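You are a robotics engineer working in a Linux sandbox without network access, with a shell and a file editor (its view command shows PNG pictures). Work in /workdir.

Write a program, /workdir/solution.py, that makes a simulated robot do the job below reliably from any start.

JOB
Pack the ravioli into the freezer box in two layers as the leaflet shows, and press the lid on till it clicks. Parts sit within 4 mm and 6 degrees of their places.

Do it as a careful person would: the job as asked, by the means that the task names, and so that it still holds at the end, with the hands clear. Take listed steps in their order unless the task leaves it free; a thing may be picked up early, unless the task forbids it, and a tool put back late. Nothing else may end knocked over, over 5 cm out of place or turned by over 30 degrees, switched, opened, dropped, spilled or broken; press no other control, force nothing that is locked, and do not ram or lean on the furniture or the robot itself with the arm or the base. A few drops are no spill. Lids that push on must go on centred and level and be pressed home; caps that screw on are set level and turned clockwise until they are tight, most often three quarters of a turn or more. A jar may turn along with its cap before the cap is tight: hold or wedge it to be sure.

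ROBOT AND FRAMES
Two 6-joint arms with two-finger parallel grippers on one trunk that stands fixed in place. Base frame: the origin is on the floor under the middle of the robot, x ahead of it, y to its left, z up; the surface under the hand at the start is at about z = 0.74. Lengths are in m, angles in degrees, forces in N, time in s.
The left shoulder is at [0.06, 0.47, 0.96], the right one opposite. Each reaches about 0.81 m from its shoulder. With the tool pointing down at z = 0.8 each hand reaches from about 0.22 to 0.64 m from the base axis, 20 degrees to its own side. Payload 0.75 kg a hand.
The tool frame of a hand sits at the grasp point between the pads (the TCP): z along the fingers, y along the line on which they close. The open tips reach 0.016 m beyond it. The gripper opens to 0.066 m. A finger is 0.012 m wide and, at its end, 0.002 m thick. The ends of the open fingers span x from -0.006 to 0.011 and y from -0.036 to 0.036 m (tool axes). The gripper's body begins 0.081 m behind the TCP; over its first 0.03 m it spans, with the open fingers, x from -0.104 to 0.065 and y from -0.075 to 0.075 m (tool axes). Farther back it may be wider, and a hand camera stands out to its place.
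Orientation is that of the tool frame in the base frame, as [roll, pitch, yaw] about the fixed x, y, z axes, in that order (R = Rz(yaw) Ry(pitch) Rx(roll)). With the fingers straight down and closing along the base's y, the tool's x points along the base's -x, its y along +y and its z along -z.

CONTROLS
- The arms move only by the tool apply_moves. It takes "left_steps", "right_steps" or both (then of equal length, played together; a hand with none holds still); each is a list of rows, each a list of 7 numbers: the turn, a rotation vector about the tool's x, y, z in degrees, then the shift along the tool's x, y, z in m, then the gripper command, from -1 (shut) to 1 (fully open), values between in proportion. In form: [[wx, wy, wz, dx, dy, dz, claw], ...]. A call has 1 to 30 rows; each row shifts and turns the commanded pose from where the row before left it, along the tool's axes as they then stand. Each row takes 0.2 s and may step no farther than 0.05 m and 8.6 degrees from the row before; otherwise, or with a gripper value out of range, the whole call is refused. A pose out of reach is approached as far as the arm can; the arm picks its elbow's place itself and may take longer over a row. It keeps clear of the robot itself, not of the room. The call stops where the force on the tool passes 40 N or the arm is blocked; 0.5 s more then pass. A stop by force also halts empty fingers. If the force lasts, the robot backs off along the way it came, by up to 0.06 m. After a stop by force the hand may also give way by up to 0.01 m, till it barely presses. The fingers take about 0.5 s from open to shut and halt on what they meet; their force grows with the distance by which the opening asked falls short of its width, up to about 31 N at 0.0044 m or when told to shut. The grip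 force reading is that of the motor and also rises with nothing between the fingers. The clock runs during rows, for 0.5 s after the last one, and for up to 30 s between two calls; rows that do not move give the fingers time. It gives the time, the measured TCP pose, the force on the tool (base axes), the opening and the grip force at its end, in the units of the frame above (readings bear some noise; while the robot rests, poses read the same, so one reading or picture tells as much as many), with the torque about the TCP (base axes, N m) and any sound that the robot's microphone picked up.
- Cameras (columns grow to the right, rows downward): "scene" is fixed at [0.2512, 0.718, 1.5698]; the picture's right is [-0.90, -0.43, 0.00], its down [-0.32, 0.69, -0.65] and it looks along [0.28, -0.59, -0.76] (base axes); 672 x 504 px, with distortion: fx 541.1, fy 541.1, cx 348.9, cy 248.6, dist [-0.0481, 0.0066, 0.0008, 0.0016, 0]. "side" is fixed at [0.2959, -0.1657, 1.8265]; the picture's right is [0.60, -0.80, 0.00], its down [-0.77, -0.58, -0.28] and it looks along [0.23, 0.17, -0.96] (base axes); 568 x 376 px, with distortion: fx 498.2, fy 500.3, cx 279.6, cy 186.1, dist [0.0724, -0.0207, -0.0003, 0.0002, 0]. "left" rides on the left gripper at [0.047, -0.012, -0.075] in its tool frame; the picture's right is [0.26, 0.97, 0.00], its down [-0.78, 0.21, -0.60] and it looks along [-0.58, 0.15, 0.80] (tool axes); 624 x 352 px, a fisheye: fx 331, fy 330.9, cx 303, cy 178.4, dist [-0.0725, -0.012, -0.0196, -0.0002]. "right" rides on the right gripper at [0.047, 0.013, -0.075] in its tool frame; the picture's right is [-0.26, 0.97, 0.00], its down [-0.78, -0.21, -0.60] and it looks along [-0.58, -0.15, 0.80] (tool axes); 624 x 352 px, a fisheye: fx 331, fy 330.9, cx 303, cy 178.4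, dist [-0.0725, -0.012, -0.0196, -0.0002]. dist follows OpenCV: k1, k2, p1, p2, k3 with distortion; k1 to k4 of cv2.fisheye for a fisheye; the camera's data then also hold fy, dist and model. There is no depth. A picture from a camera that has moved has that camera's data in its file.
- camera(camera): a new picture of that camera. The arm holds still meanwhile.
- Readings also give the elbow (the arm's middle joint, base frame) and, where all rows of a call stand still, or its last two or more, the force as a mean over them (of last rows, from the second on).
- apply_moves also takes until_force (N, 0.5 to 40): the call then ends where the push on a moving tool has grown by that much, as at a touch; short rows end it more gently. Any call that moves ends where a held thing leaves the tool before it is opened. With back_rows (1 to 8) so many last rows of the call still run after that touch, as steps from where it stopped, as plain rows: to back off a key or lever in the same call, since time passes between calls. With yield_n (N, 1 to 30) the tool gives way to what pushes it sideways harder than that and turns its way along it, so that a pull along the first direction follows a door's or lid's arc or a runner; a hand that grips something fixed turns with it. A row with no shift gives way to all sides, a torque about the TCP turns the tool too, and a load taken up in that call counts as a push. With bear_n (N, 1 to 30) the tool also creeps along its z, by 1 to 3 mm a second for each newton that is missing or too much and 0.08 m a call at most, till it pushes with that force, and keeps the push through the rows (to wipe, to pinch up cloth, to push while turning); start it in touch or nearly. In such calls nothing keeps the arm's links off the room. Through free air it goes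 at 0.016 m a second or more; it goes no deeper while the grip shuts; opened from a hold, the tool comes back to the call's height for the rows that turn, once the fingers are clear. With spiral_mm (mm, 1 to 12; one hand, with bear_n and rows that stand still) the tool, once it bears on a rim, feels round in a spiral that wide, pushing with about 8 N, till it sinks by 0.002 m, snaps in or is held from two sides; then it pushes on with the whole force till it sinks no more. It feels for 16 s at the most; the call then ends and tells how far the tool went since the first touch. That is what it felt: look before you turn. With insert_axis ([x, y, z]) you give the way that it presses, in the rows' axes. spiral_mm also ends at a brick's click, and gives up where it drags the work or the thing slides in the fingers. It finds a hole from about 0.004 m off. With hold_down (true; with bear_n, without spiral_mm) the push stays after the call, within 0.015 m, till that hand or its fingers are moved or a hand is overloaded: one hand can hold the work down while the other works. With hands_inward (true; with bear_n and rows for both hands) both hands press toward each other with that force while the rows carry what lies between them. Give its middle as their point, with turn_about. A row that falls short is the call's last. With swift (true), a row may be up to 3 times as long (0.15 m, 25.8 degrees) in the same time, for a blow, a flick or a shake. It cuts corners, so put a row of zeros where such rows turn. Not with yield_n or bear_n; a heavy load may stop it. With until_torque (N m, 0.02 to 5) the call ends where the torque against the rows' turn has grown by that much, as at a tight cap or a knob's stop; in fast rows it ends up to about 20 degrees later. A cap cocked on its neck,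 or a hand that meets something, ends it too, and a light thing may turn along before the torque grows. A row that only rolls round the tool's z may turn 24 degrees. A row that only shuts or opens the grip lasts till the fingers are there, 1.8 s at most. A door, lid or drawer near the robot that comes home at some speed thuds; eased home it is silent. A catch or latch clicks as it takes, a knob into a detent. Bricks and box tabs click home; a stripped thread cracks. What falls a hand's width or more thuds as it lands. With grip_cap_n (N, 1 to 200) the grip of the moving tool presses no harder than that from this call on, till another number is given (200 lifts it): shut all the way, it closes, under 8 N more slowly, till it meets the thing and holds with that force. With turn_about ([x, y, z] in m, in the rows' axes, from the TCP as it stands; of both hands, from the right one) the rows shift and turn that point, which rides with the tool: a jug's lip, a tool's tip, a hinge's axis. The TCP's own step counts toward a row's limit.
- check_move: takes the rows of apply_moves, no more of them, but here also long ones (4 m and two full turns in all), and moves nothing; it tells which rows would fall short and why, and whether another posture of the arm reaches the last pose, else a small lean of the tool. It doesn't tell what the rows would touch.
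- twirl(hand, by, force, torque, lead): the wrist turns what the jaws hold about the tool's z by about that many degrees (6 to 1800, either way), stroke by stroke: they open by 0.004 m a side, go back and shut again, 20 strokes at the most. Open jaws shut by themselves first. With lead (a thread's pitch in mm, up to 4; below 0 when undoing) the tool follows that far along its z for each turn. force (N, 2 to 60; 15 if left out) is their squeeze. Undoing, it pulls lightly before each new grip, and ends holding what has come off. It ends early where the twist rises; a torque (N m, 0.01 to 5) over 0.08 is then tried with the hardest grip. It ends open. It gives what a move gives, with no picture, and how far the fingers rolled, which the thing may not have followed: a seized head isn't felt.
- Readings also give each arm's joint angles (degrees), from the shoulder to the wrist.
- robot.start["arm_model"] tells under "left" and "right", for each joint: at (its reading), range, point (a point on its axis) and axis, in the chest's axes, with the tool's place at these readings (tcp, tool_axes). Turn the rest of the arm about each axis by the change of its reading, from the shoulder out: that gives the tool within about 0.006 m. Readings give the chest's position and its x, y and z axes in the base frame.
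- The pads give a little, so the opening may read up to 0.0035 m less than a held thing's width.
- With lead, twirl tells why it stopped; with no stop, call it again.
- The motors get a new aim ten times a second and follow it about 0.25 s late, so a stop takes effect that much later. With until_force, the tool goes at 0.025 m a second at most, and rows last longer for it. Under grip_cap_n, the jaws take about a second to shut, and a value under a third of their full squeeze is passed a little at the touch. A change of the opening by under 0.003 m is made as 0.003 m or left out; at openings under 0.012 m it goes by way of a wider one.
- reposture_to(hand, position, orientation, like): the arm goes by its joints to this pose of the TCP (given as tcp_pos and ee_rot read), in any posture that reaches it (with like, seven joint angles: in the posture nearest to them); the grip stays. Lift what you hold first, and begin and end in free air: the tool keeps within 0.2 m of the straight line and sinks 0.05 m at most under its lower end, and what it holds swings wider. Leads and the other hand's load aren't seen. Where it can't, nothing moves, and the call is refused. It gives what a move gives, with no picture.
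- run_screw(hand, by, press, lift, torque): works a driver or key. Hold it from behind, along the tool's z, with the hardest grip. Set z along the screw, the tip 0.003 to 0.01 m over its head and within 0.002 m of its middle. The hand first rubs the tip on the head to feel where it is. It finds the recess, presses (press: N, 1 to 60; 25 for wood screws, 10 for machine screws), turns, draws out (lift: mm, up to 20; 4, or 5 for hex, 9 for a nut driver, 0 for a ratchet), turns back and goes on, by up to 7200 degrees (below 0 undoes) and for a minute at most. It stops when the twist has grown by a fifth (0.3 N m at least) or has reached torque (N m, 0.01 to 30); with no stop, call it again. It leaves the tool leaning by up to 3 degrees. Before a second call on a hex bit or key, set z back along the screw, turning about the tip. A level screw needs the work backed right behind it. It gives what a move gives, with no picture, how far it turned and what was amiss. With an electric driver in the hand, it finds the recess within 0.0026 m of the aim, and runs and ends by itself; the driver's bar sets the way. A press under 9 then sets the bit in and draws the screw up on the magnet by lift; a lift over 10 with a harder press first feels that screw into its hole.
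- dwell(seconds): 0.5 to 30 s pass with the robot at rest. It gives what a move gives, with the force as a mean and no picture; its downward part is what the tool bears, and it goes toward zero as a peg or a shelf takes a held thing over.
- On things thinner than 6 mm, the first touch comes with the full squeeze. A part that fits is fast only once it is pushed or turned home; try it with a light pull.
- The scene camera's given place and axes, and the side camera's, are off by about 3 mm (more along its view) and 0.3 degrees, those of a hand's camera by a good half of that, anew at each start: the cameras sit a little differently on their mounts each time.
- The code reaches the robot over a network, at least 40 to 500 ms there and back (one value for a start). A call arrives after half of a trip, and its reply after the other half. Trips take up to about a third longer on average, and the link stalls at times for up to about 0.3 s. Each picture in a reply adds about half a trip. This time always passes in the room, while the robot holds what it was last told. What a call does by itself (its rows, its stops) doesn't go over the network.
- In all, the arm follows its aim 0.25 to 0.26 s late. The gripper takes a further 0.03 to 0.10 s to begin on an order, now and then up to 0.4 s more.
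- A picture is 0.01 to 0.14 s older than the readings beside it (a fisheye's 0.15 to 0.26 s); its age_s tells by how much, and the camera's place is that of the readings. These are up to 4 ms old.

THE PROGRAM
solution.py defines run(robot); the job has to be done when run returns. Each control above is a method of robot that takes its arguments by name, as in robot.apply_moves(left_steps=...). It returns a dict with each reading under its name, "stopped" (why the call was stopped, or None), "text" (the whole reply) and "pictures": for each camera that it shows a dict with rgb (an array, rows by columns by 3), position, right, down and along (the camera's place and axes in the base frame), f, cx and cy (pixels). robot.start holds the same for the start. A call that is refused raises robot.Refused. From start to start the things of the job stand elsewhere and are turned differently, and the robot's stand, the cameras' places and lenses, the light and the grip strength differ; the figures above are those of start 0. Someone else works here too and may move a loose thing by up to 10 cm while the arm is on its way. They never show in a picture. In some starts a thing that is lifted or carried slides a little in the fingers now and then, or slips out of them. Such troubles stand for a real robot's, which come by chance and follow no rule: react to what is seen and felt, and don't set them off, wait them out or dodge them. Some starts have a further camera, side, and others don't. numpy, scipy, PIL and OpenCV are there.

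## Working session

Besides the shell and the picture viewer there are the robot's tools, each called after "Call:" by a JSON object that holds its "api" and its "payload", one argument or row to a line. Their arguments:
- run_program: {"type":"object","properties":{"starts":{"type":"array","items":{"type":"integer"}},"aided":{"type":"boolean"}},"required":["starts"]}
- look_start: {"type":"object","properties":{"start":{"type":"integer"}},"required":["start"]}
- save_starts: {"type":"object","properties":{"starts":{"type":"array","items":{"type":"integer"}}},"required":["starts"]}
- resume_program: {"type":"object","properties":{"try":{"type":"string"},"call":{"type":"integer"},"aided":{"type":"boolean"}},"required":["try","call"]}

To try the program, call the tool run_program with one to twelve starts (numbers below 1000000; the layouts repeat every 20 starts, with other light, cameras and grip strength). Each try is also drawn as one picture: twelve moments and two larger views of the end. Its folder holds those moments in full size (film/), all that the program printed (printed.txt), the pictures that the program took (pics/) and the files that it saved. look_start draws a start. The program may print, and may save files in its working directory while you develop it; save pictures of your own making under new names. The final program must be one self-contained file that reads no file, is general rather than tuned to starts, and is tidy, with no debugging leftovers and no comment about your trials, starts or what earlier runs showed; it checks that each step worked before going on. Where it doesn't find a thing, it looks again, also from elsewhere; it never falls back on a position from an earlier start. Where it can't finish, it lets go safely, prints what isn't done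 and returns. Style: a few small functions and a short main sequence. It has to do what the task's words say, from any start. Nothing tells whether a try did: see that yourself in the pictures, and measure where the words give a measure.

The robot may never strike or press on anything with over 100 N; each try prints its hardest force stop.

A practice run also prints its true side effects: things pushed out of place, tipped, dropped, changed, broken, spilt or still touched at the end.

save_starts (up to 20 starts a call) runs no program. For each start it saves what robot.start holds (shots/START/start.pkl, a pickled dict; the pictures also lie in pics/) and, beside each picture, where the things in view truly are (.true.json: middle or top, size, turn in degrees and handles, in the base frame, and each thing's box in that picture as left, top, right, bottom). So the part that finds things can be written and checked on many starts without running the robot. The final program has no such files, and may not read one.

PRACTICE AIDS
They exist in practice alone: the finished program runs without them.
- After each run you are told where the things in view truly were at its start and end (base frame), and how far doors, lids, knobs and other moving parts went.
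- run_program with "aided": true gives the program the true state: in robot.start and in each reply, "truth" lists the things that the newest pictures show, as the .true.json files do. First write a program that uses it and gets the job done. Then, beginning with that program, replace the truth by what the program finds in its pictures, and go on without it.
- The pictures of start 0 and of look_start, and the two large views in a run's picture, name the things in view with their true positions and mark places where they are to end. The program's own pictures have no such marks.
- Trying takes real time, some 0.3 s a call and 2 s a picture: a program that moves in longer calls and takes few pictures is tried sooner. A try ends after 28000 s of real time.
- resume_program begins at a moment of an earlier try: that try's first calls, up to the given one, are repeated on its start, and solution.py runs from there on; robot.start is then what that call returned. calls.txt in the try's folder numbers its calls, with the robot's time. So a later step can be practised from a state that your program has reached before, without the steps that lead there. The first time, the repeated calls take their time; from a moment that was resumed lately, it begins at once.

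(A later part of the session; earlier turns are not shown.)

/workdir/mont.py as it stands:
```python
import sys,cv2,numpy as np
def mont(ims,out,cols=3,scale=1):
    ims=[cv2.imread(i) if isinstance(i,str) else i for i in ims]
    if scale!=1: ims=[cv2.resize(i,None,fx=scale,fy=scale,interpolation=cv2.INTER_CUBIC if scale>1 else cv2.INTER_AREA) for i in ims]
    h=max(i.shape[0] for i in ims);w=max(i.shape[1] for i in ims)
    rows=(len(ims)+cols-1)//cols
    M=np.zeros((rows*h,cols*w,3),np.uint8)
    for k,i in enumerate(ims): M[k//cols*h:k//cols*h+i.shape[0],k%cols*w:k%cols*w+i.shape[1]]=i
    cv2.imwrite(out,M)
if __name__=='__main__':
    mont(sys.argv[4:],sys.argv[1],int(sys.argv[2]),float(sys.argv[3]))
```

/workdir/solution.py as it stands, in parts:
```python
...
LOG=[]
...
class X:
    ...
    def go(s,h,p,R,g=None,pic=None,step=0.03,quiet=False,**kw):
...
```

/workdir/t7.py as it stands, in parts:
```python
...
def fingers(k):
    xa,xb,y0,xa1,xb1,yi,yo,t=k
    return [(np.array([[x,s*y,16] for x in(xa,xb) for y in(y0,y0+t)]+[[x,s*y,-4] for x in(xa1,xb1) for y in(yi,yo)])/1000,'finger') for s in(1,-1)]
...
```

View /workdir/v/a.png

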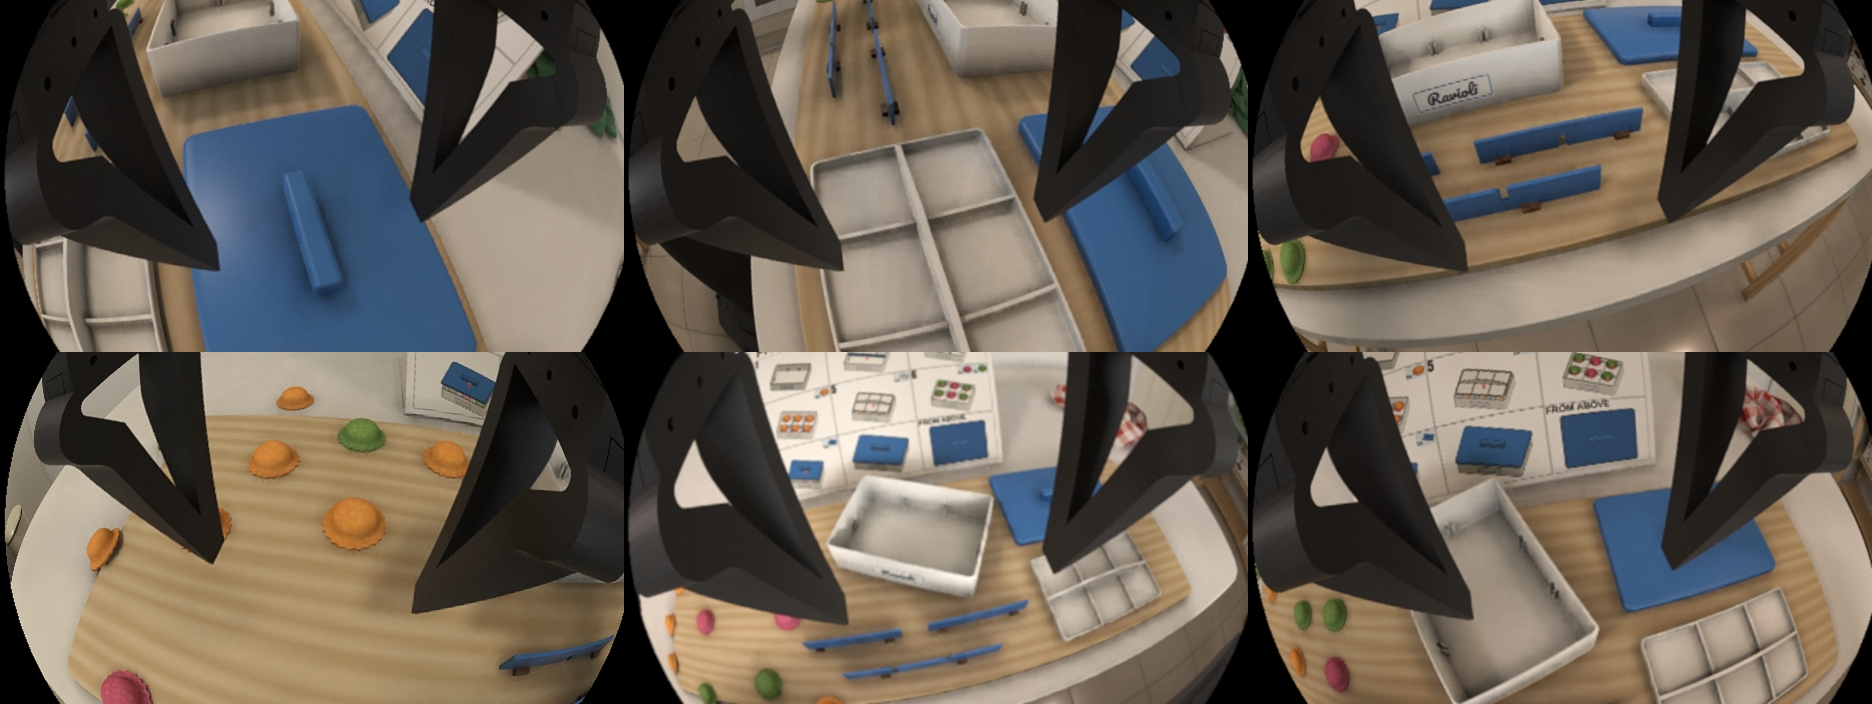

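```bash
mkdir -p /workdir/src; cd /workdir/src; cat > a_geo.py <<'E'
import cv2
import numpy as np
from numpy.linalg import inv, norm
from scipy.spatial.transform import Rotation

UP = np.array([0.0, 0.0, 1.0])


# ---------------------------------------------------------------- geometry

def turn(vector):
    """Rotation matrix of a rotation vector (radians)."""
    return cv2.Rodrigues(np.asarray(vector, float))[0]


def rotvec(R):
    return Rotation.from_matrix(R).as_rotvec()


def frame(place=(0, 0, 0), yaw=0.0, R=None):
    T = np.eye(4)
    T[:3, :3] = turn(UP * np.radians(yaw)) if R is None else R
    T[:3, 3] = place
    return T


def apply(T, points):
    return np.asarray(points) @ T[:3, :3].T + T[:3, 3]


def wrap(angle, period=360):
    return (angle + period / 2) % period - period / 2


def bearing(vector):
    return np.degrees(np.arctan2(vector[1], vector[0]))


def yaw_of(T):
    return bearing(T[:3, 0])


def raised(T, height):
    return frame(UP * height) @ T


def hand_at(tip, heading, lean=0.0):
    """Pose of the fingertips pointing down; the camera looks towards the heading, as do leaning fingers."""
    R = turn(UP * np.radians(heading)) @ turn([0, -np.radians(lean), 0]) @ np.diag([-1.0, 1.0, -1.0])
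    return frame(tip, R=R)


def heading_of(T):
    return bearing(T[:3, 1]) - 90


E
cat > c_arm.py <<'E'
# ---------------------------------------------------------------- arms

TIP = frame((0.0035, 0, 0.016))     # middle of the fingertips in the tool frame
WRIST = (-0.0035, 0, -0.216)        # the wrist, seen from the fingertips
REACH = 0.597                       # from shoulder to wrist
OPEN = 0.066
PLAY = np.radians([0.2, 1.4, 1.0, 0.4, 0.55, 0.3])  # dead band of each joint, from its friction


class Arm:
    """One arm. Its poses are those of the fingertips, corrected by what its camera has seen."""

    def __init__(self, robot, side):
        self.robot, self.side = robot, side
        model, joints = robot.start["arm_model"][side], [0, 1, 3, 4, 5, 6]
        chest = np.array(robot.start["chest position"])
        self.zero = np.radians(model["at"])[joints]
        self.points = np.array(model["point"])[joints] + chest
        self.axes = [axis / norm(axis) for axis in np.array(model["axis"])[joints]]
        self.tool = frame(model["tcp"] + chest, R=turn(rotvec(np.array(model["tool_axes"]).T)))
        self.shoulder = self.points[1]
        self.skew, self.shift = np.eye(3), np.zeros(3)
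        self.slack, self.claw = np.zeros(6), 1.0
        self.take(robot.start)

    def take(self, reply):
        self.reply = reply
        R = Rotation.from_euler("xyz", reply[self.side + "_ee_rot"], degrees=True).as_matrix()
        self.reading = frame(reply[self.side + "_tcp_pos"], R=R)
        self.width = reply[self.side + "_width"]
        self.joints = self.solve(self.reading, np.radians(reply[self.side + "_joint angles"])[[0, 1, 3, 4, 5, 6]])

    @property
    def pose(self):
        return frame(self.reading[:3, 3] + self.shift, R=self.skew @ self.reading[:3, :3]) @ TIP

    def as_read(self, pose):
        T = pose @ inv(TIP)
        return frame(T[:3, 3] - self.shift, R=self.skew.T @ T[:3, :3])

    def forward(self, joints):
        T, lines = np.eye(4), []
        for axis, point, angle in zip(self.axes, self.points, joints - self.zero):
            lines.append((T[:3, :3] @ axis, apply(T, point)))
            R = turn(axis * angle)
            T = T @ frame(point - R @ point, R=R)
        T = T @ self.tool
        axes, points = np.moveaxis(np.array(lines), 1, 0)
        return T, np.c_[np.cross(axes, T[:3, 3] - points), axes].T

    def solve(self, goal, joints):
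        for _ in range(5):
            T, jacobian = self.forward(joints)
            error = np.r_[goal[:3, 3] - T[:3, 3], rotvec(goal[:3, :3] @ T[:3, :3].T)]
            joints = joints + np.linalg.solve(jacobian, error)
        return joints

    def stretch(self, pose):
        """The way from shoulder to wrist for this pose."""
        return apply(self.as_read(pose) @ TIP, WRIST) - self.shoulder

    def twist(self, pose):
        """The roll of the wrist for this pose, in degrees."""
        return wrap(heading_of(pose) - bearing(self.stretch(pose)))

    def path(self, start, goal, speed):
        """An eased straight path, a pose a row, that turns the wrist the way round that it can go."""
        swing = self.twist(goal) - self.twist(start) + wrap(bearing(self.stretch(goal)) - bearing(self.stretch(start)))
        tilt = rotvec(start[:3, :3].T @ turn(UP * np.radians(-swing)) @ goal[:3, :3])
        way = goal[:3, 3] - start[:3, 3]
        rows = max(norm(way) / (0.2 * speed), (abs(swing) + np.degrees(norm(tilt))) / min(5.0, 50 * speed))
        steps = np.minimum(np.minimum(k := np.arange(1, rows + 2), k[::-1]), 2.5)
        for t in np.cumsum(steps) / steps.sum():
            pose = frame(start[:3, 3] + t * way, R=turn(UP * np.radians(t * swing)) @ start[:3, :3] @ turn(t * tilt))
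            stretch = self.stretch(pose)
            yield frame(stretch * min(0, REACH / norm(stretch) - 1)) @ pose

    def send(self, rows, **options):
        for k in range(0, len(rows), 30):
            steps = [[float(v) for v in (*row, self.claw)] for row in rows[k:k + 30]]
            self.take(self.robot.apply_moves(**{self.side + "_steps": steps}, **options))
            if self.reply["stopped"]:
                break
        return self.reply["stopped"]

    def move(self, *goals, speed=0.13, **options):
        """Go through the poses. A joint that reverses is given its dead band on top."""
        rows, start, joints = [], self.pose, self.joints
        aim = self.forward(joints + self.slack * PLAY / 2)[0]
        for goal in goals:
            for pose in self.path(start, goal, speed):
                change = self.solve(self.as_read(pose), joints) - joints
                joints, self.slack = joints + change, np.clip(self.slack + 12 * change / PLAY, -1, 1)
                step = inv(aim) @ (aim := self.forward(joints + self.slack * PLAY / 2)[0])
                rows.append(np.r_[np.degrees(rotvec(step[:3, :3])), step[:3, 3]])
            start = goal
        return self.send(rows, **options)

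    def miss(self, goal):
        """How far the hand is from a pose: a degree counts as much as 1.5 mm."""
        gap = inv(self.pose) @ goal
        return max(norm(gap[:3, 3]), 0.085 * norm(rotvec(gap[:3, :3])))

    def settle(self, goal, within=0.0006, tries=8):
        for _ in range(tries):
            if self.miss(goal) < within or self.move(goal, speed=0.06):
                break
        return self.miss(goal)


E
cat > ../e.py <<'E'
def run(robot):
    rng=np.random.default_rng(0)
    a=Arm(robot,'right'); import pickle; LOG=[]
    print(a.shoulder,a.points[4],apply(a.tool@TIP,WRIST))
    def rep(tag,g):
        P=a.pose; LOG.append((tag,g,P,a.joints,a.solve(a.as_read(g),a.joints),a.slack.copy()))
        return f"{tag} {((P-g)[:3,3]*1000).round(1)} {np.degrees(rotvec(P[:3,:3]@g[:3,:3].T)).round(1)} dq {np.degrees(a.joints-a.solve(a.as_read(g),a.joints)).round(2)}"
    for i in range(7):
        tip=np.array([0.47,-0.36,0.90])+rng.normal(0,0.03,3)*[1,1,0]
        g=hand_at(tip,[45,135,-45,-135,90,0,-90][i],[-17,17,-17,17,0,0,0][i])
        s=a.move(raised(g,0.02),g); print(rep('go',g),s)
        for k in range(6):
            if a.miss(g)<0.0006: break
            a.move(g,speed=0.06); print(rep('  s',g))
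        g=frame(rng.normal(0,0.003,3))@g
        for k in range(6):
            if a.miss(g)<0.0006: break
            a.move(g,speed=0.06); print(rep('  n',g))
        for k in range(2):
            g=raised(g,-0.028); a.move(g,speed=0.05); print(rep('  down',g))
        for k in range(2):
            g=raised(g,0.028); a.move(g,speed=0.05); print(rep('  up',g))
    pickle.dump(LOG,open('log.pkl','wb'))
E
cat a_geo.py c_arm.py ../e.py > ../solution.py; python3 - <<'E'
import pickle
st=pickle.load(open('/workdir/shots/0/start.pkl','rb')); print({k:(v if k not in('pictures','text','truth') else '..') for k,v in st.items()}); print({k:v for k,v in st['pictures']['right'].items() if k!='rgb'})
E
```

```text
{'stopped': None, 'text': '..', 'clock': 0.0, 'left_tcp_pos': [0.3058, 0.1782, 1.0904], 'left_ee_rot': [179.4, -0.5, 179.9], 'left_force': [0.6, -1.0, 0.1], 'left_moment': [0.02, 0.01, -0.01], 'left_width': 0.0661, 'left_gripper_force': 0.0, 'left_joint angles': [49.9, 5.2, 0.0, 77.7, 0.0, 97.9, 49.8], 'left_elbow': [0.1161, 0.4038, 1.253], 'right_tcp_pos': [0.3429, -0.0818, 0.9951], 'right_ee_rot': [-179.2, -0.5, -179.8], 'right_force': [0.0, -0.8, -0.5], 'right_moment': [0.02, -0.01, 0.02], 'right_width': 0.0661, 'right_gripper_force': 0.0, 'right_joint angles': [53.9, 25.7, 0.0, 66.1, 0.0, 89.2, 53.7], 'right_elbow': [0.1681, -0.321, 1.2041], 'chest position': [-0.0, -0.0001, 0.9599], 'chest axes': [[1.0, 0.0, 0.0], [0.0, 1.0, 0.0], [0.0, 0.0, 1.0]], 'pictures': '..', 'arm_model': {'left': {'at': [49.91, 5.23, 0.0, 77.7, 0.02, 97.9, 49.75], 'range': [[-175.0, 175.0], [-104.0, 70.0], [0.0, 0.0], [2.0, 178.0], [-175.0, 175.0], [-105.0, 126.0], [-175.0, 175.0]], 'point': [[0.06, 0.47, -0.048], [0.06, 0.47, 0.0], [0.06, 0.47, 0.0], [0.1158, 0.4037, 0.2933], [0.2436, 0.2519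, 0.3179], [0.3075, 0.176, 0.3303], [0.3065, 0.1771, 0.2255]], 'axis': [[0.0, 0.0, -1.0], [0.765, 0.644, 0.0], [0.0, 0.0, 0.0], [0.765, 0.644, 0.0], [-0.6391, 0.7592, -0.1231], [0.765, 0.644, -0.0003], [0.0096, -0.0109, 0.9999]], 'slides': [False, False, False, False, False, False, False], 'tcp': [0.3057, 0.1781, 0.1305], 'tool_axes': [[-1.0, 0.0019, 0.0088], [0.002, 0.9999, 0.0108], [-0.0088, 0.0109, -0.9999]]}, 'right': {'at': [53.95, 25.72, 0.0, 66.07, 0.0, 89.17, 53.65], 'range': [[-175.0, 175.0], [-104.0, 70.0], [0.0, 0.0], [2.0, 178.0], [-175.0, 175.0], [-105.0, 126.0], [-175.0, 175.0]], 'point': [[0.06, -0.47, -0.0481], [0.06, -0.47, 0.0], [0.06, -0.47, 0.0], [0.1682, -0.3214, 0.2444], [0.2858, -0.1598, 0.2382], [0.3447, -0.0789, 0.2351], [0.3436, -0.0804, 0.1303]], 'axis': [[0.0, 0.0, 1.0], [-0.8085, 0.5885, 0.0], [0.0, 0.0, 0.0], [-0.8085, 0.5885, 0.0], [0.5882, 0.8081, -0.0313], [-0.8085, 0.5885, 0.0], [-0.0098, -0.0135, -0.9999]], 'slides': [False, False, False, False, False, False, False], 'tcp': [0.3428, -0.0817, 0.0353], 'tool_axes': [[-1.0, -0.0043, 0.0091], [-0.0044, 0.9999, -0.0135], [-0.0091, -0.0135, -0.9999]]}}}
{'position': array([ 0.2959, -0.0679,  1.0711]), 'right': array([ 0.2523,  0.9676, -0.0153]), 'down': array([ 0.7822, -0.1946,  0.5918]), 'along': array([ 0.5696, -0.1612, -0.8059]), 'f': 331.0, 'cx': 303.0, 'cy': 178.4, 'fy': 330.9, 'dist': array([-0.0725, -0.012 , -0.0196, -0.0002]), 'model': 'fisheye', 'age_s': 0.232}
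```

Call:
{"api": "run_program", "payload": {
  "starts": [0,3]
}}

```text
start 0: the program ran to its end; ended at 149 s after 97 calls; force stops 0; side effects: none; picture: runs/005_start0/film.png
truly, at the start (base frame, m): freezer box middle [0.575, 0.0, 0.779], turned -90.0 degrees; long divider middle [0.4, 0.0, 0.763], turned -90.0 degrees; short divider middle [0.445, 0.078, 0.763], turned -90.0 degrees; short divider middle [0.445, -0.078, 0.763], turned -90.0 degrees; box shelf middle [0.447, -0.26, 0.765], turned -88.0 degrees; orange raviolo middle [0.489, 0.452, 0.757], turned -160.0 degrees; orange raviolo middle [0.544, 0.244, 0.761], turned 120.0 degrees; orange raviolo middle [0.735, 0.334, 0.749], turned -34.0 degrees; orange raviolo middle [0.629, 0.168, 0.761], turned -177.0 degrees; orange raviolo middle [0.524, 0.355, 0.761], turned -66.0 degrees; orange raviolo middle [0.605, 0.321, 0.761], turned 90.0 degrees; green raviolo middle [0.382, 0.254, 0.761], turned 86.0 degrees; pink raviolo middle [0.516, 0.16, 0.761], turned -31.0 degrees; green raviolo middle [0.65, 0.248, 0.761], turned -51.0 degrees; green raviolo middle [0.388, 0.178, 0.761], turned -20.0 degrees; pink raviolo middle [0.378, 0.366, 0.761], turned 53.0 degrees
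truly, at the end (base frame, m): freezer box middle [0.575, 0.0, 0.779], turned -90.0 degrees; long divider middle [0.4, 0.0, 0.763], turned -90.0 degrees; short divider middle [0.445, 0.078, 0.763], turned -90.0 degrees; short divider middle [0.445, -0.078, 0.763], turned -90.0 degrees; box shelf middle [0.447, -0.26, 0.765], turned -88.0 degrees; orange raviolo middle [0.489, 0.452, 0.757], turned -160.0 degrees; orange raviolo middle [0.544, 0.244, 0.761], turned 120.0 degrees; orange raviolo middle [0.735, 0.334, 0.749], turned -34.0 degrees; orange raviolo middle [0.629, 0.168, 0.761], turned -177.0 degrees; orange raviolo middle [0.524, 0.355, 0.761], turned -66.0 degrees; orange raviolo middle [0.605, 0.321, 0.761], turned 90.0 degrees; green raviolo middle [0.382, 0.254, 0.761], turned 86.0 degrees; pink raviolo middle [0.516, 0.16, 0.761], turned -31.0 degrees; green raviolo middle [0.65, 0.248, 0.761], turned -51.0 degrees; green raviolo middle [0.388, 0.178, 0.761], turned -20.0 degrees; pink raviolo middle [0.378, 0.366, 0.761], turned 53.0 degrees
] dq [-0.02  0.16 -0.32  0.26  0.3  -0.01]
  s [-0.5 -0.1 -2.1] [ 0.   0.2 -0.1] dq [-0.02  0.18  0.14  0.05 -0.12  0.06]
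  s [-0.3 -0.2  1.4] [0.1 0.  0.2] dq [-0.06 -0.17 -0.01  0.1   0.16 -0.29]
  s [2.4 0.  1.9] [ 0.1 -0.7 -0.1] dq [-0.04 -0.18 -0.09 -0.09 -0.43  0.09]
  s [-0.9  0.1  0.1] [ 0.   0.2 -0.2] dq [ 0.01 -0.02  0.01  0.06  0.2   0.19]
  s [-1.1 -1.1 -2.3] [-0.3  0.4  0.2] dq [-0.01  0.22  0.12 -0.2   0.13 -0.14]
  n [-0.   0.1 -0.6] [0.1 0.  0. ] dq [-0.04  0.02  0.09  0.1  -0.13 -0.07]
  down [-0.3 -0.9  1.8] [-0.1 -0.2 -0.1] dq [-0.03 -0.34  0.17 -0.16  0.    0.14]
  down [ 0.1  2.2 -0.1] [0.3 0.  0.3] dq [ 0.13  0.06 -0.1   0.33 -0.04 -0.32]
  up [ 0.9 -0.6  0.4] [-0.2 -0.1 -0.3] dq [ 0.    0.07 -0.18 -0.24  0.07  0.4 ]
  up [-0.5 -0.2 -0.4] [ 0.1 -0.  -0.3] dq [-0.06 -0.08  0.2   0.1  -0.15  0.21]
go [0.1 0.1 0.7] [-0.1 -0.1  0.3] dq [ 0.08 -0.07 -0.04 -0.13  0.04 -0.16] None
  s [ 0.2  0.1 -0.3] [ 0.  -0.2  0.2] dq [ 0.03 -0.06  0.15 -0.06 -0.28 -0.15]
  n [ 0.  -0.2  0.4] [-0.1  0.2  0.1] dq [-0.    0.1  -0.24 -0.05  0.36 -0.08]
  down [-0.2  0.  -1.6] [-0.1  0.2 -0.1] dq [ 0.03  0.25 -0.03 -0.05  0.01  0.16]
  down [-0.7  0.1  0.1] [ 0.1 -0.2  0. ] dq [ 0.01 -0.24  0.36  0.05 -0.33 -0.02]
  up [ 2.1 -0.5  0.5] [ 0.2  0.1 -0.1] dq [-0.27  0.3  -0.57  0.25  0.32 -0.29]
  up [-1.1  0.4  1.1] [-0.3 -0.1 -0.2] dq [ 0.26 -0.26  0.15 -0.35  0.1   0.6 ]
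go [-1.   0.2 -1.4] [ 0.4  0.3 -0.1] dq [-0.19  0.08  0.18  0.51 -0.07 -0.29] None
  s [ 1.1 -0.5  0.4] [-0.3 -0.2  0.4] dq [ 0.07  0.07 -0.18 -0.37 -0.   -0.18]
  s [-1.9  0.3 -2.1] [ 0.1  0.4 -0.1] dq [ 0.01  0.09  0.3   0.22 -0.04  0.02]
  s [ 1.6 -0.2  2.2] [-0.  -0.4 -0.1] dq [-0.03 -0.15 -0.23 -0.11 -0.    0.11]
  s [-1.8 -0.1  1. ] [0.1 0.3 0.3] dq [-0.04 -0.2   0.09  0.19  0.38 -0.41]
  s [ 0.9 -0.1 -1.8] [-0.  -0.1 -0.2] dq [-0.03  0.21  0.07 -0.03 -0.37  0.18]
  s [ 0.9  0.  -0.2] [-0.3  0.1 -0. ] dq [ 0.11  0.27 -0.36 -0.29  0.26  0.23]
  n [-0.3  0.7  1.3] [ 0.3 -0.2  0.1] dq [-0.02 -0.28  0.16  0.26 -0.14 -0.22]
  n [-0.1 -0.3  0.6] [-0.1 -0.2 -0.1] dq [ 0.05 -0.18  0.15 -0.16 -0.14  0.21]
  n [-0.2 -0.2 -0.3] [-0.1  0.  -0.1] dq [ 0.03  0.01  0.06 -0.11 -0.04  0.18]
  down [-0.2  0.1 -0.2] [-0.  -0.  -0.1] dq [ 0.01 -0.    0.06 -0.   -0.05  0.11]
  down [-0.7  0.1 -0.2] [-0.  -0.  -0.1] dq [ 0.03 -0.08  0.18  0.   -0.1   0.13]
  up [0.4 0.  1.2] [0.3 0.1 0. ] dq [-0.17 -0.02 -0.22  0.35  0.27 -0.34]
  up [ 0.3 -1.  -0.4] [-0.2 -0.   0.3] dq [-0.04  0.07 -0.03 -0.21  0.01 -0.26]

start 3: the program ran to its end; ended at 181 s after 115 calls; force stops 0; side effects: none; picture: runs/005_start3/film.png
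truly, at the start (base frame, m): freezer box middle [0.526, -0.173, 0.779], turned 63.0 degrees; long divider middle [0.35, -0.15, 0.763], turned -90.0 degrees; short divider middle [0.395, -0.072, 0.763], turned -90.0 degrees; short divider middle [0.395, -0.228, 0.763], turned -90.0 degrees; box shelf middle [0.397, -0.41, 0.765], turned -88.0 degrees; orange raviolo middle [0.364, 0.3, 0.757], turned 172.0 degrees; orange raviolo middle [0.303, -0.03, 0.757], turned 105.0 degrees; orange raviolo middle [0.527, 0.274, 0.761], turned -10.0 degrees; orange raviolo middle [0.559, 0.018, 0.761], turned 84.0 degrees; orange raviolo middle [0.445, 0.304, 0.756], turned -118.0 degrees; orange raviolo middle [0.66, 0.214, 0.749], turned -173.0 degrees; green raviolo middle [0.319, 0.188, 0.761], turned 17.0 degrees; pink raviolo middle [0.446, 0.019, 0.761], turned -26.0 degrees; green raviolo middle [0.616, 0.086, 0.761], turned -109.0 degrees; green raviolo middle [0.348, 0.057, 0.761], turned -13.0 degrees; pink raviolo middle [0.447, 0.184, 0.761], turned -178.0 degrees
truly, at the end (base frame, m): freezer box middle [0.526, -0.173, 0.779], turned 63.0 degrees; long divider middle [0.35, -0.15, 0.763], turned -90.0 degrees; short divider middle [0.395, -0.072, 0.763], turned -90.0 degrees; short divider middle [0.395, -0.228, 0.763], turned -90.0 degrees; box shelf middle [0.397, -0.41, 0.765], turned -88.0 degrees; orange raviolo middle [0.364, 0.3, 0.757], turned 172.0 degrees; orange raviolo middle [0.303, -0.03, 0.757], turned 105.0 degrees; orange raviolo middle [0.527, 0.274, 0.761], turned -10.0 degrees; orange raviolo middle [0.559, 0.018, 0.761], turned 84.0 degrees; orange raviolo middle [0.445, 0.304, 0.756], turned -118.0 degrees; orange raviolo middle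 [0.66, 0.214, 0.749], turned -173.0 degrees; green raviolo middle [0.319, 0.188, 0.761], turned 17.0 degrees; pink raviolo middle [0.446, 0.019, 0.761], turned -26.0 degrees; green raviolo middle [0.616, 0.086, 0.761], turned -109.0 degrees; green raviolo middle [0.348, 0.057, 0.761], turned -13.0 degrees; pink raviolo middle [0.447, 0.184, 0.761], turned -178.0 degrees
.   0.1  0.2] dq [-0.06  0.02  0.1   0.03 -0.02 -0.27]
  s [2.9 0.6 2. ] [ 0.1 -0.4 -0.3] dq [-0.02  0.09 -0.54 -0.01  0.04  0.28]
  s [-1.3 -1.2 -0.9] [-0.1 -0.3 -0.1] dq [-0.03 -0.37  0.73 -0.19 -0.62  0.15]
  s [-0.1  1.   1.7] [-0.1 -0.   0.2] dq [ 0.2  -0.09 -0.23 -0.11  0.34  0.05]
  s [ 0.4  1.2 -1.7] [0.2 0.4 0.2] dq [-0.    0.46 -0.32  0.32  0.19 -0.34]
  n [ 0.1 -1.  -0.3] [-0.1 -0.1 -0.2] dq [-0.08 -0.05  0.13 -0.13 -0.15  0.18]
  n [0.6 0.2 1.8] [ 0.  -0.2  0.1] dq [ 0.04 -0.15 -0.16 -0.06  0.12 -0.04]
  n [-0.2  1.3 -1.3] [ 0.2 -0.1 -0.3] dq [ 0.1   0.02  0.23  0.18 -0.4   0.32]
  n [ 0.  -1.4  0.1] [-0.3  0.2  0.3] dq [-0.06  0.11 -0.18 -0.26  0.35 -0.25]
  n [-0.5 -0.5  0.5] [-0.   0.3 -0. ] dq [-0.09  0.05 -0.16  0.09  0.4  -0.12]
  n [-0.6 -0.3 -0.9] [ 0.2 -0.2 -0.1] dq [-0.1  -0.2   0.47  0.15 -0.52 -0.06]
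  down [0.1 0.9 0.1] [-0.  -0.2 -0.2] dq [ 0.15 -0.07  0.08 -0.06 -0.2   0.38]
  down [-0.4  0.8  1. ] [-0.2  0.2  0.3] dq [ 0.2   0.01 -0.25 -0.17  0.49 -0.01]
  up [ 1.1 -0.5  1.3] [ 0.2  0.1 -0. ] dq [-0.23  0.07 -0.39  0.25  0.37 -0.35]
  up [-0.1 -1.4  0. ] [-0.3 -0.3 -0.1] dq [-0.   -0.21  0.3  -0.4  -0.3   0.27]
go [ 0.8  1.  -2.3] [ 0.4  0.2 -0.1] dq [-0.12  0.4  -0.11  0.48 -0.2  -0.22] None
  s [-1.1 -2.1 -0.6] [-0.3  0.2 -0.2] dq [-0.12 -0.06  0.21 -0.26  0.12  0.19]
  s [0.5 2.2 0.2] [ 0.1 -0.3  0.4] dq [ 0.27 -0.04  0.02  0.02 -0.29 -0.14]
  s [-0.5  0.   0.9] [0.1 0.2 0. ] dq [-0.06 -0.05 -0.12  0.16  0.33 -0.12]
  s [ 1.9 -0.8  1. ] [ 0.1 -0.4 -0.2] dq [-0.17 -0.06 -0.13 -0.01 -0.23  0.03]
  s [-2.8 -0.9 -1.6] [-0.3  0.4 -0. ] dq [ 0.08 -0.08  0.45 -0.21  0.09  0.16]
  s [ 0.9  1.  -0.1] [ 0.1 -0.  -0.1] dq [ 0.05  0.19 -0.25  0.11  0.04  0.11]
  n [-0.9 -0.1 -1.4] [0.1 0.1 0.5] dq [-0.05 -0.    0.3   0.13 -0.23 -0.6 ]
  n [ 0.  -0.4  0.8] [-0.2  0.  -0.1] dq [ 0.05 -0.04 -0.12 -0.21  0.21  0.23]
  n [ 1.3  1.3 -0.4] [ 0.3 -0.4 -0.2] dq [ 0.04 -0.    0.1   0.21 -0.56  0.16]
  n [-1.5 -1.8 -0.6] [-0.4  0.3  0.1] dq [-0.04 -0.03  0.16 -0.34  0.26 -0.  ]
  n [1.7 1.3 1.6] [ 0.2 -0.2 -0.1] dq [ 0.05  0.07 -0.42  0.16  0.11  0.09]
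  n [-0.7  0.1 -0.7] [ 0.1  0.2 -0.1] dq [-0.04  0.05  0.08  0.16  0.04 -0.  ]
  down [-0.1  0.1  1.3] [-0.   0.1  0.2] dq [-0.   -0.06 -0.18  0.03  0.34 -0.21]
  down [ 0.3  0.2 -0.5] [-0.1  0.1  0.1] dq [ 0.06  0.18 -0.17 -0.09  0.11  0.01]
  up [-1.3 -0.3  0.1] [-0.  -0.5 -0.4] dq [ 0.07 -0.53  0.8  -0.14 -0.75  0.53]
  up [ 1.3  0.7 -0. ] [ 0.  -0.   0.1] dq [ 0.05  0.25 -0.37 -0.    0.11 -0.05]
```

```bash
cd /workdir; cat > plot.py <<'E'
import numpy as np,cv2
def scatter(sets,lim,size=300,title=''):
    im=np.full((size,size,3),255,np.uint8); f=lambda x,y:(int((x/lim[0]+1)/2*size),int((1-y/lim[1])/2*size))
    cv2.line(im,f(-lim[0],0),f(lim[0],0),(180,)*3);cv2.line(im,f(0,-lim[1]),f(0,lim[1]),(180,)*3);cv2.line(im,f(-lim[1],-lim[1]),f(lim[1],lim[1]),(200,)*3)
    for X,Y,c in sets:
        for x,y in zip(X,Y): cv2.circle(im,f(x,y),2,c,-1)
    cv2.putText(im,title+f' {lim}',(3,12),0,0.4,(0,0,0)); cv2.rectangle(im,(0,0),(size-1,size-1),(0,0,0))
    return im
E
python3 - <<'E'
import pickle,numpy as np,cv2
from plot import *; from mont import mont
PLAY=np.array([0.2, 1.4, 1.0, 0.4, 0.55, 0.3])
ims=[]
for s in (0,3):
    L=pickle.load(open(f'runs/005_start{s}/log.pkl','rb'))
    C=[];M=[];S=[]
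    for a,b in zip(L,L[1:]):
        if b[0].strip() in 'sn':
            want=np.degrees(b[4]-a[3]); C.append(want+(b[5]-a[5])*PLAY/2); M.append(np.degrees(b[3]-a[3])); S.append(a[5])
    C,M,S=map(np.array,(C,M,S))
    for j in range(6):
        rev=C[:,j]*S[:,j]<0
        ims.append(scatter([(C[rev,j],M[rev,j],(0,0,255)),(C[~rev,j],M[~rev,j],(255,0,0))],(2,2) if j in(1,2,4) else (1,1),title=f's{s} j{j}'))
mont(ims,'v/a.png',6)
E
```

```text
(no output)
```

View /workdir/v/a.png

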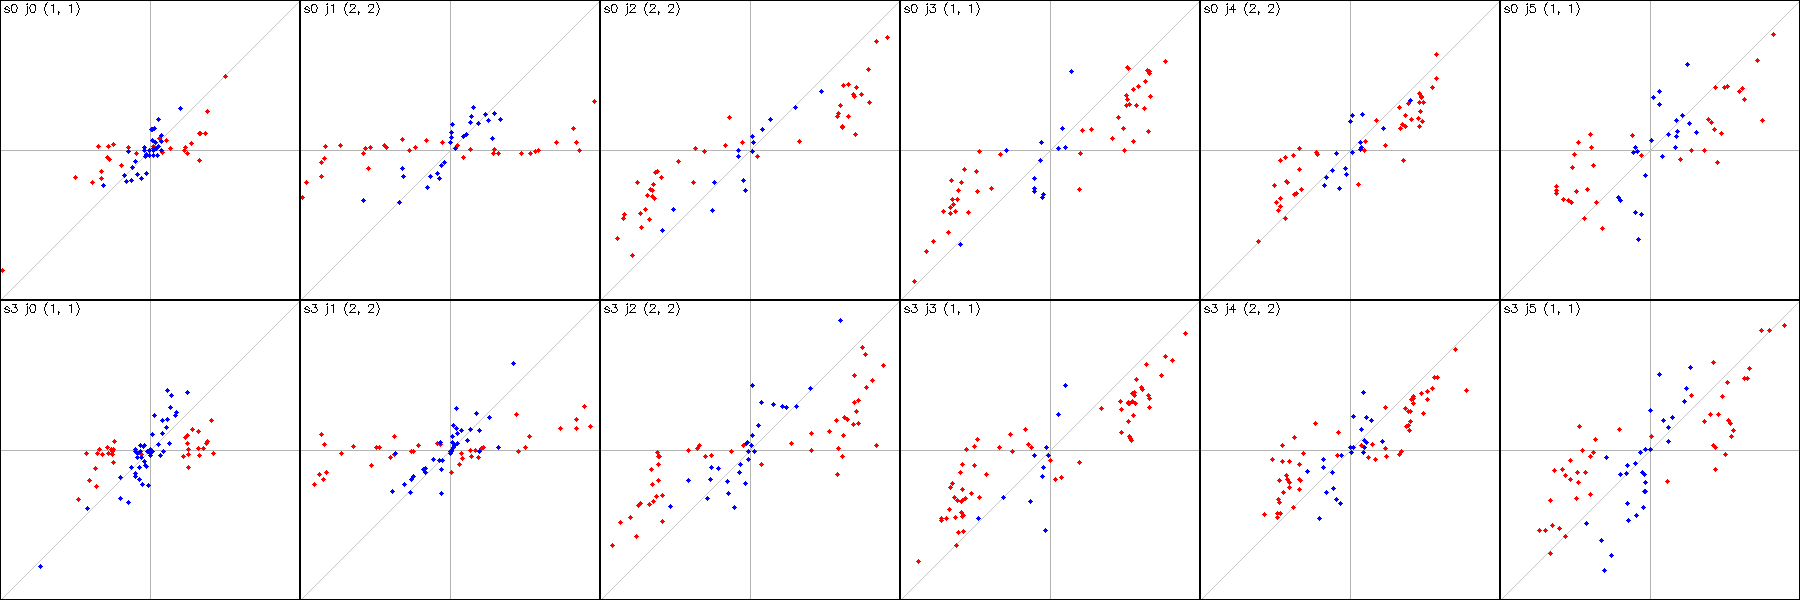

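```bash
cd /workdir; cat > e.py <<'E'
def run(robot):
    a=Arm(robot,'right'); import pickle; LOG=[]
    a.move(hand_at([0.45,-0.36,0.89],45,-17))
    q=a.joints.copy(); aim=a.forward(q)[0]
    def step(d,still):
        nonlocal q,aim
        q=q+np.radians(d); T=a.forward(q)[0]; s=inv(aim)@T; aim=T
        a.send([np.r_[np.degrees(rotvec(s[:3,:3])),s[:3,3]]]+[np.zeros(6)]*still)
        LOG.append((np.degrees(q),np.degrees(a.joints),np.array(a.reply['right_joint angles'])[[0,1,3,4,5,6]],still))
    S=np.array([0.5,1.5,1.3,0.8,1,0.7])*0.1
    step(np.ones(6)*1.5,0)
    for k in range(4): step(np.zeros(6),0)
    for still in (0,3):
        for k in range(18): step(-S,still)
        for k in range(3): step(np.zeros(6),0)
        for k in range(18): step(S,still)
        for k in range(3): step(np.zeros(6),0)
    for k in range(3):
        step(-S*18,0)
        for k in range(3): step(np.zeros(6),0)
        step(S*18,0)
        for k in range(3): step(np.zeros(6),0)
    pickle.dump(LOG,open('log.pkl','wb'))
E
cat src/a_geo.py src/c_arm.py e.py > solution.py
```

```text
(no output)
```

Call:
{"api": "run_program", "payload": {
  "starts": [3],
  "aided": true
}}

```text
start 3: the program ran to its end; ended at 129 s after 114 calls; force stops 0; side effects: none; picture: runs/006_start3/film.png
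truly, at the start (base frame, m): freezer box middle [0.526, -0.173, 0.779], turned 63.0 degrees; long divider middle [0.35, -0.15, 0.763], turned -90.0 degrees; short divider middle [0.395, -0.072, 0.763], turned -90.0 degrees; short divider middle [0.395, -0.228, 0.763], turned -90.0 degrees; box shelf middle [0.397, -0.41, 0.765], turned -88.0 degrees; orange raviolo middle [0.364, 0.3, 0.757], turned 172.0 degrees; orange raviolo middle [0.303, -0.03, 0.757], turned 105.0 degrees; orange raviolo middle [0.527, 0.274, 0.761], turned -10.0 degrees; orange raviolo middle [0.559, 0.018, 0.761], turned 84.0 degrees; orange raviolo middle [0.445, 0.304, 0.756], turned -118.0 degrees; orange raviolo middle [0.66, 0.214, 0.749], turned -173.0 degrees; green raviolo middle [0.319, 0.188, 0.761], turned 17.0 degrees; pink raviolo middle [0.446, 0.019, 0.761], turned -26.0 degrees; green raviolo middle [0.616, 0.086, 0.761], turned -109.0 degrees; green raviolo middle [0.348, 0.057, 0.761], turned -13.0 degrees; pink raviolo middle [0.447, 0.184, 0.761], turned -178.0 degrees
truly, at the end (base frame, m): freezer box middle [0.526, -0.173, 0.779], turned 63.0 degrees; long divider middle [0.35, -0.15, 0.763], turned -90.0 degrees; short divider middle [0.395, -0.072, 0.763], turned -90.0 degrees; short divider middle [0.395, -0.228, 0.763], turned -90.0 degrees; box shelf middle [0.397, -0.41, 0.765], turned -88.0 degrees; orange raviolo middle [0.364, 0.3, 0.757], turned 172.0 degrees; orange raviolo middle [0.303, -0.03, 0.757], turned 105.0 degrees; orange raviolo middle [0.527, 0.274, 0.761], turned -10.0 degrees; orange raviolo middle [0.559, 0.018, 0.761], turned 84.0 degrees; orange raviolo middle [0.445, 0.304, 0.756], turned -118.0 degrees; orange raviolo middle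 [0.66, 0.214, 0.749], turned -173.0 degrees; green raviolo middle [0.319, 0.188, 0.761], turned 17.0 degrees; pink raviolo middle [0.446, 0.019, 0.761], turned -26.0 degrees; green raviolo middle [0.616, 0.086, 0.761], turned -109.0 degrees; green raviolo middle [0.348, 0.057, 0.761], turned -13.0 degrees; pink raviolo middle [0.447, 0.184, 0.761], turned -178.0 degrees
```

```bash
cd /workdir; python3 - <<'E'
import pickle,numpy as np,cv2,glob
from mont import mont
L=pickle.load(open(sorted(glob.glob('runs/*_start3'))[-1]+'/log.pkl','rb'))
C,M,J=[np.array([l[i] for l in L]) for i in range(3)]
ims=[]
for j in range(6):
    im=np.full((330,900,3),255,np.uint8); lo=C[:,j].min()-0.6; hi=C[:,j].max()+0.6
    for y in np.arange(np.ceil(lo*2)/2,hi,0.5): cv2.line(im,(0,int(330-(y-lo)/(hi-lo)*330)),(900,int(330-(y-lo)/(hi-lo)*330)),(220,)*3)
    for Y,c in((C,(0,0,0)),(M,(0,0,255)),(J,(255,0,0))):
        P=np.c_[np.arange(len(C))*7.8+5,330-(Y[:,j]-lo)/(hi-lo)*330].astype(np.int32); cv2.polylines(im,[P],False,c,1,cv2.LINE_AA)
        for p in P: cv2.circle(im,tuple(p.tolist()),2,c,-1)
    ims.append(im)
mont(ims,'v/a.png',2); print((M-J).std(0),(M-J).mean(0))
E
```

```text
[0.0311972  0.03666833 0.04868439 0.04027547 0.05123468 0.04067444] [ 0.01793105  0.01529457 -0.02692679  0.00781974  0.01764811  0.02173257]
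```

View /workdir/v/a.png

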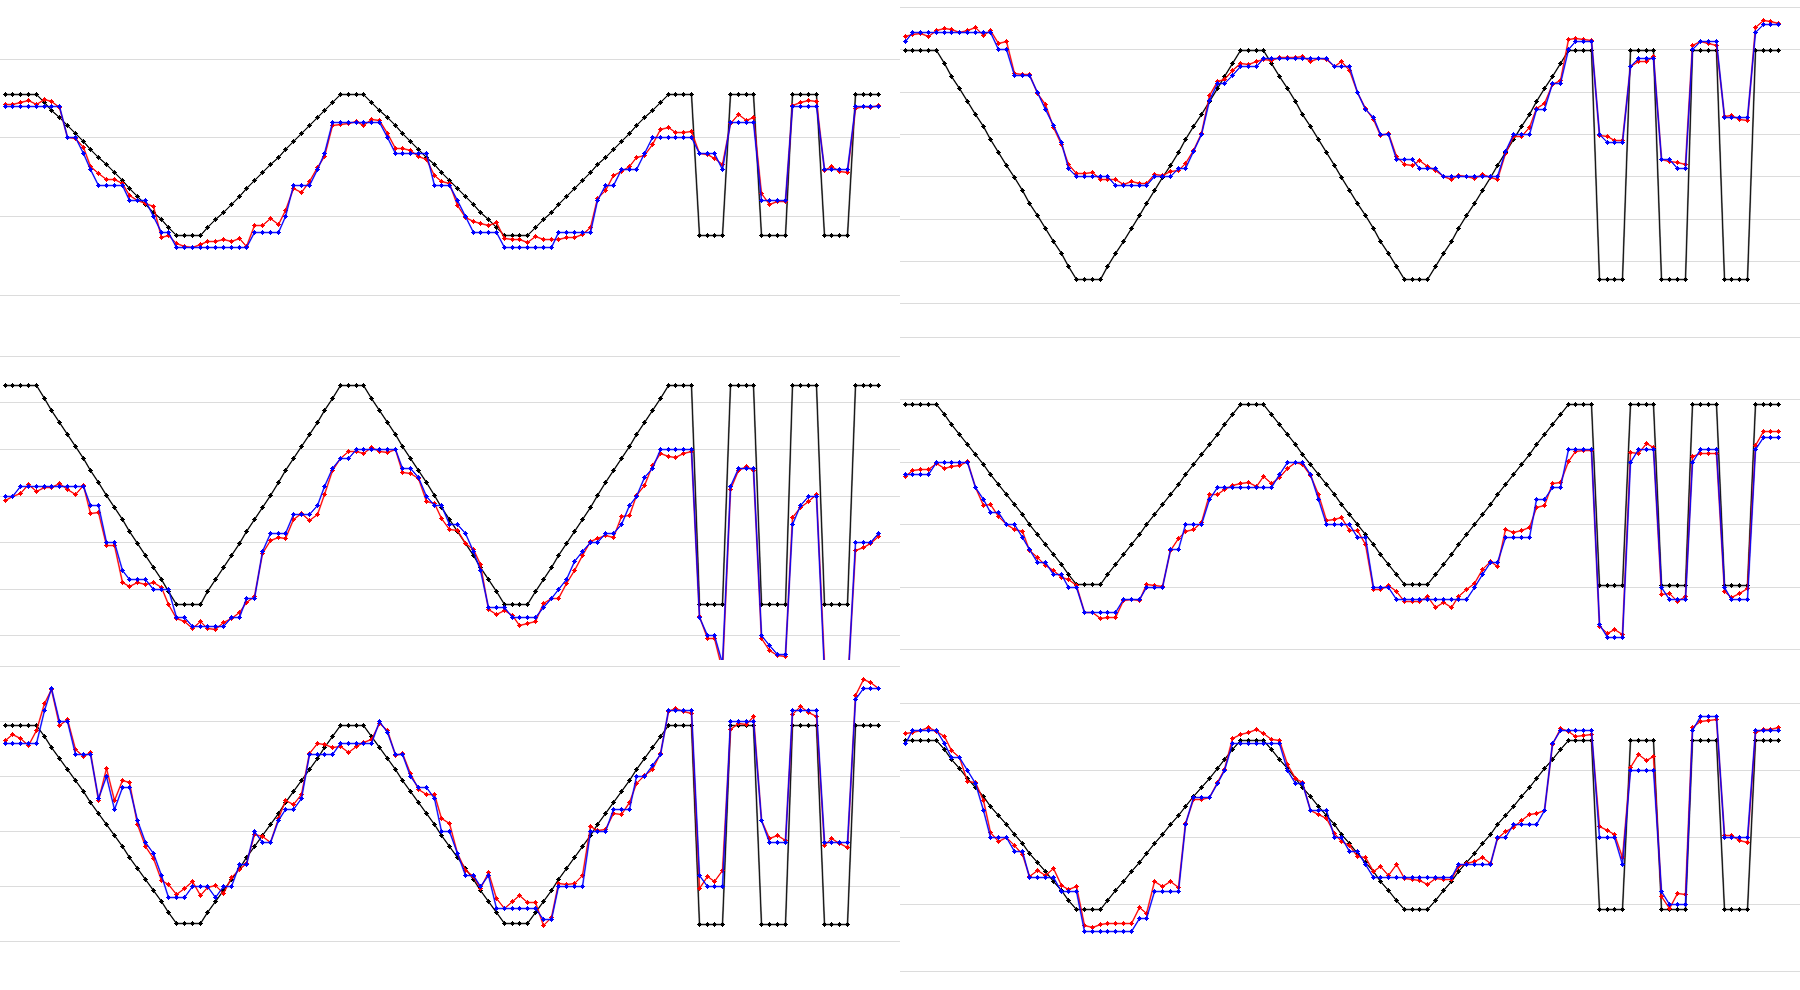

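```bash
cd /workdir; cat > t10.py <<'E'
import pickle,numpy as np,cv2,glob,types
exec(open('src/a_geo.py').read()+open('src/c_arm.py').read())
from scipy.optimize import minimize
def mk(s,side='right'):
    return Arm(types.SimpleNamespace(start=pickle.load(open(f'shots/{s}/start.pkl','rb'))),side)
def study(a,C,M,name):
    P=[];R=[]
    for j in range(6):
        def res(p): return M[1:,j]-np.clip(M[:-1,j],C[1:,j]+p[0]-abs(p[1])/2,C[1:,j]+p[0]+abs(p[1])/2)
        p=minimize(lambda p:(res(p)**2).sum(),[(M-C)[:,j].mean(),0.5],method='Nelder-Mead').x; P.append(p);R.append(res(p))
    R=np.array(R).T; print(name,'centre',np.round(P,2)[:,0],'width',np.round(P,2)[:,1],'res',R.std(0).round(2))
    E=np.array([a.forward(np.radians(m))[1]@np.radians(r) for m,r in zip(M[1:],R)]); print('   cart',(E[:,:3].std(0)*1000).round(2),np.degrees(E[:,3:].std(0)).round(2),'lag1',[round(np.corrcoef(E[1:,i],E[:-1,i])[0,1],2) for i in range(6)])
    print(np.corrcoef(R.T).round(1)[[1,2,4]][:,[1,2,4]])
if __name__=='__main__':
  L=pickle.load(open('runs/006_start3/log.pkl','rb'))
  C,M,J=[np.array([l[i] for l in L]) for i in range(3)]; study(mk(3),C,M,'stair')
  for s in (0,12):
    FR,_=pickle.load(open(f'runs/004_start{s}/fr.pkl','rb')); a=mk(s); C=[];M=[]
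    for p,Q,r in FR:
        a.take(r); M.append(np.degrees(a.joints)); C.append(np.degrees(a.solve(frame(p,R=Q),a.joints)))
    C,M=np.array(C),np.array(M); h=len(C)//2
    study(a,C[:44],M[:44],f'{s}a'); study(a,C[-40:],M[-40:],f'{s}b')
E
python3 t10.py
```

```text
stair centre [ 0.08  0.85 -0.87 -0.31  0.31  0.12] width [0.73 1.89 1.38 0.37 0.77 0.72] res [0.06 0.11 0.14 0.07 0.14 0.11]
   cart [0.75 0.47 0.82] [0.1  0.2  0.08] lag1 [np.float64(0.39), np.float64(0.32), np.float64(0.42), np.float64(0.27), np.float64(0.33), np.float64(0.21)]
[[ 1.  -0.2  0.5]
 [-0.2  1.  -0.4]
 [ 0.5 -0.4  1. ]]
0a centre [ 0.04  0.9  -0.43  0.96  0.4  -0.04] width [0.15 1.85 1.05 0.41 0.72 0.38] res [0.09 0.2  0.36 0.13 0.27 0.13]
   cart [0.81 0.9  1.41] [0.13 0.2  0.14] lag1 [np.float64(0.05), np.float64(-0.05), np.float64(0.04), np.float64(-0.04), np.float64(0.03), np.float64(-0.19)]
[[ 1.  -0.7  0.6]
 [-0.7  1.  -0.8]
 [ 0.6 -0.8  1. ]]
0b centre [-0.03  0.4  -0.4   0.18  0.28 -0.  ] width [0.24 1.74 0.89 0.62 0.5  0.4 ] res [0.1  0.08 0.2  0.17 0.21 0.26]
   cart [0.73 0.95 0.84] [0.16 0.12 0.19] lag1 [np.float64(-0.04), np.float64(0.11), np.float64(0.38), np.float64(-0.32), np.float64(-0.04), np.float64(-0.1)]
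[[ 1.  -0.5  0.2]
 [-0.5  1.  -0.6]
 [ 0.2 -0.6  1. ]]
12a centre [ 0.12  0.56  0.03  0.8   0.08 -0.15] width [0.14 1.84 1.27 0.51 0.69 0.3 ] res [0.12 0.12 0.24 0.14 0.23 0.17]
   cart [0.86 1.1  0.93] [0.13 0.2  0.15] lag1 [np.float64(0.06), np.float64(0.07), np.float64(-0.28), np.float64(-0.15), np.float64(-0.18), np.float64(0.09)]
[[ 1.  -0.6  0.6]
 [-0.6  1.  -0.7]
 [ 0.6 -0.7  1. ]]
12b centre [ 0.05  0.5  -0.35 -0.28  0.4   0.28] width [0.18 1.82 1.12 0.39 0.51 0.29] res [0.11 0.07 0.17 0.18 0.21 0.2 ]
   cart [0.97 0.73 0.79] [0.16 0.13 0.14] lag1 [np.float64(-0.22), np.float64(0.48), np.float64(0.02), np.float64(0.05), np.float64(-0.21), np.float64(-0.05)]
[[ 1.  -0.4 -0.1]
 [-0.4  1.  -0.5]
 [-0.1 -0.5  1. ]]
```

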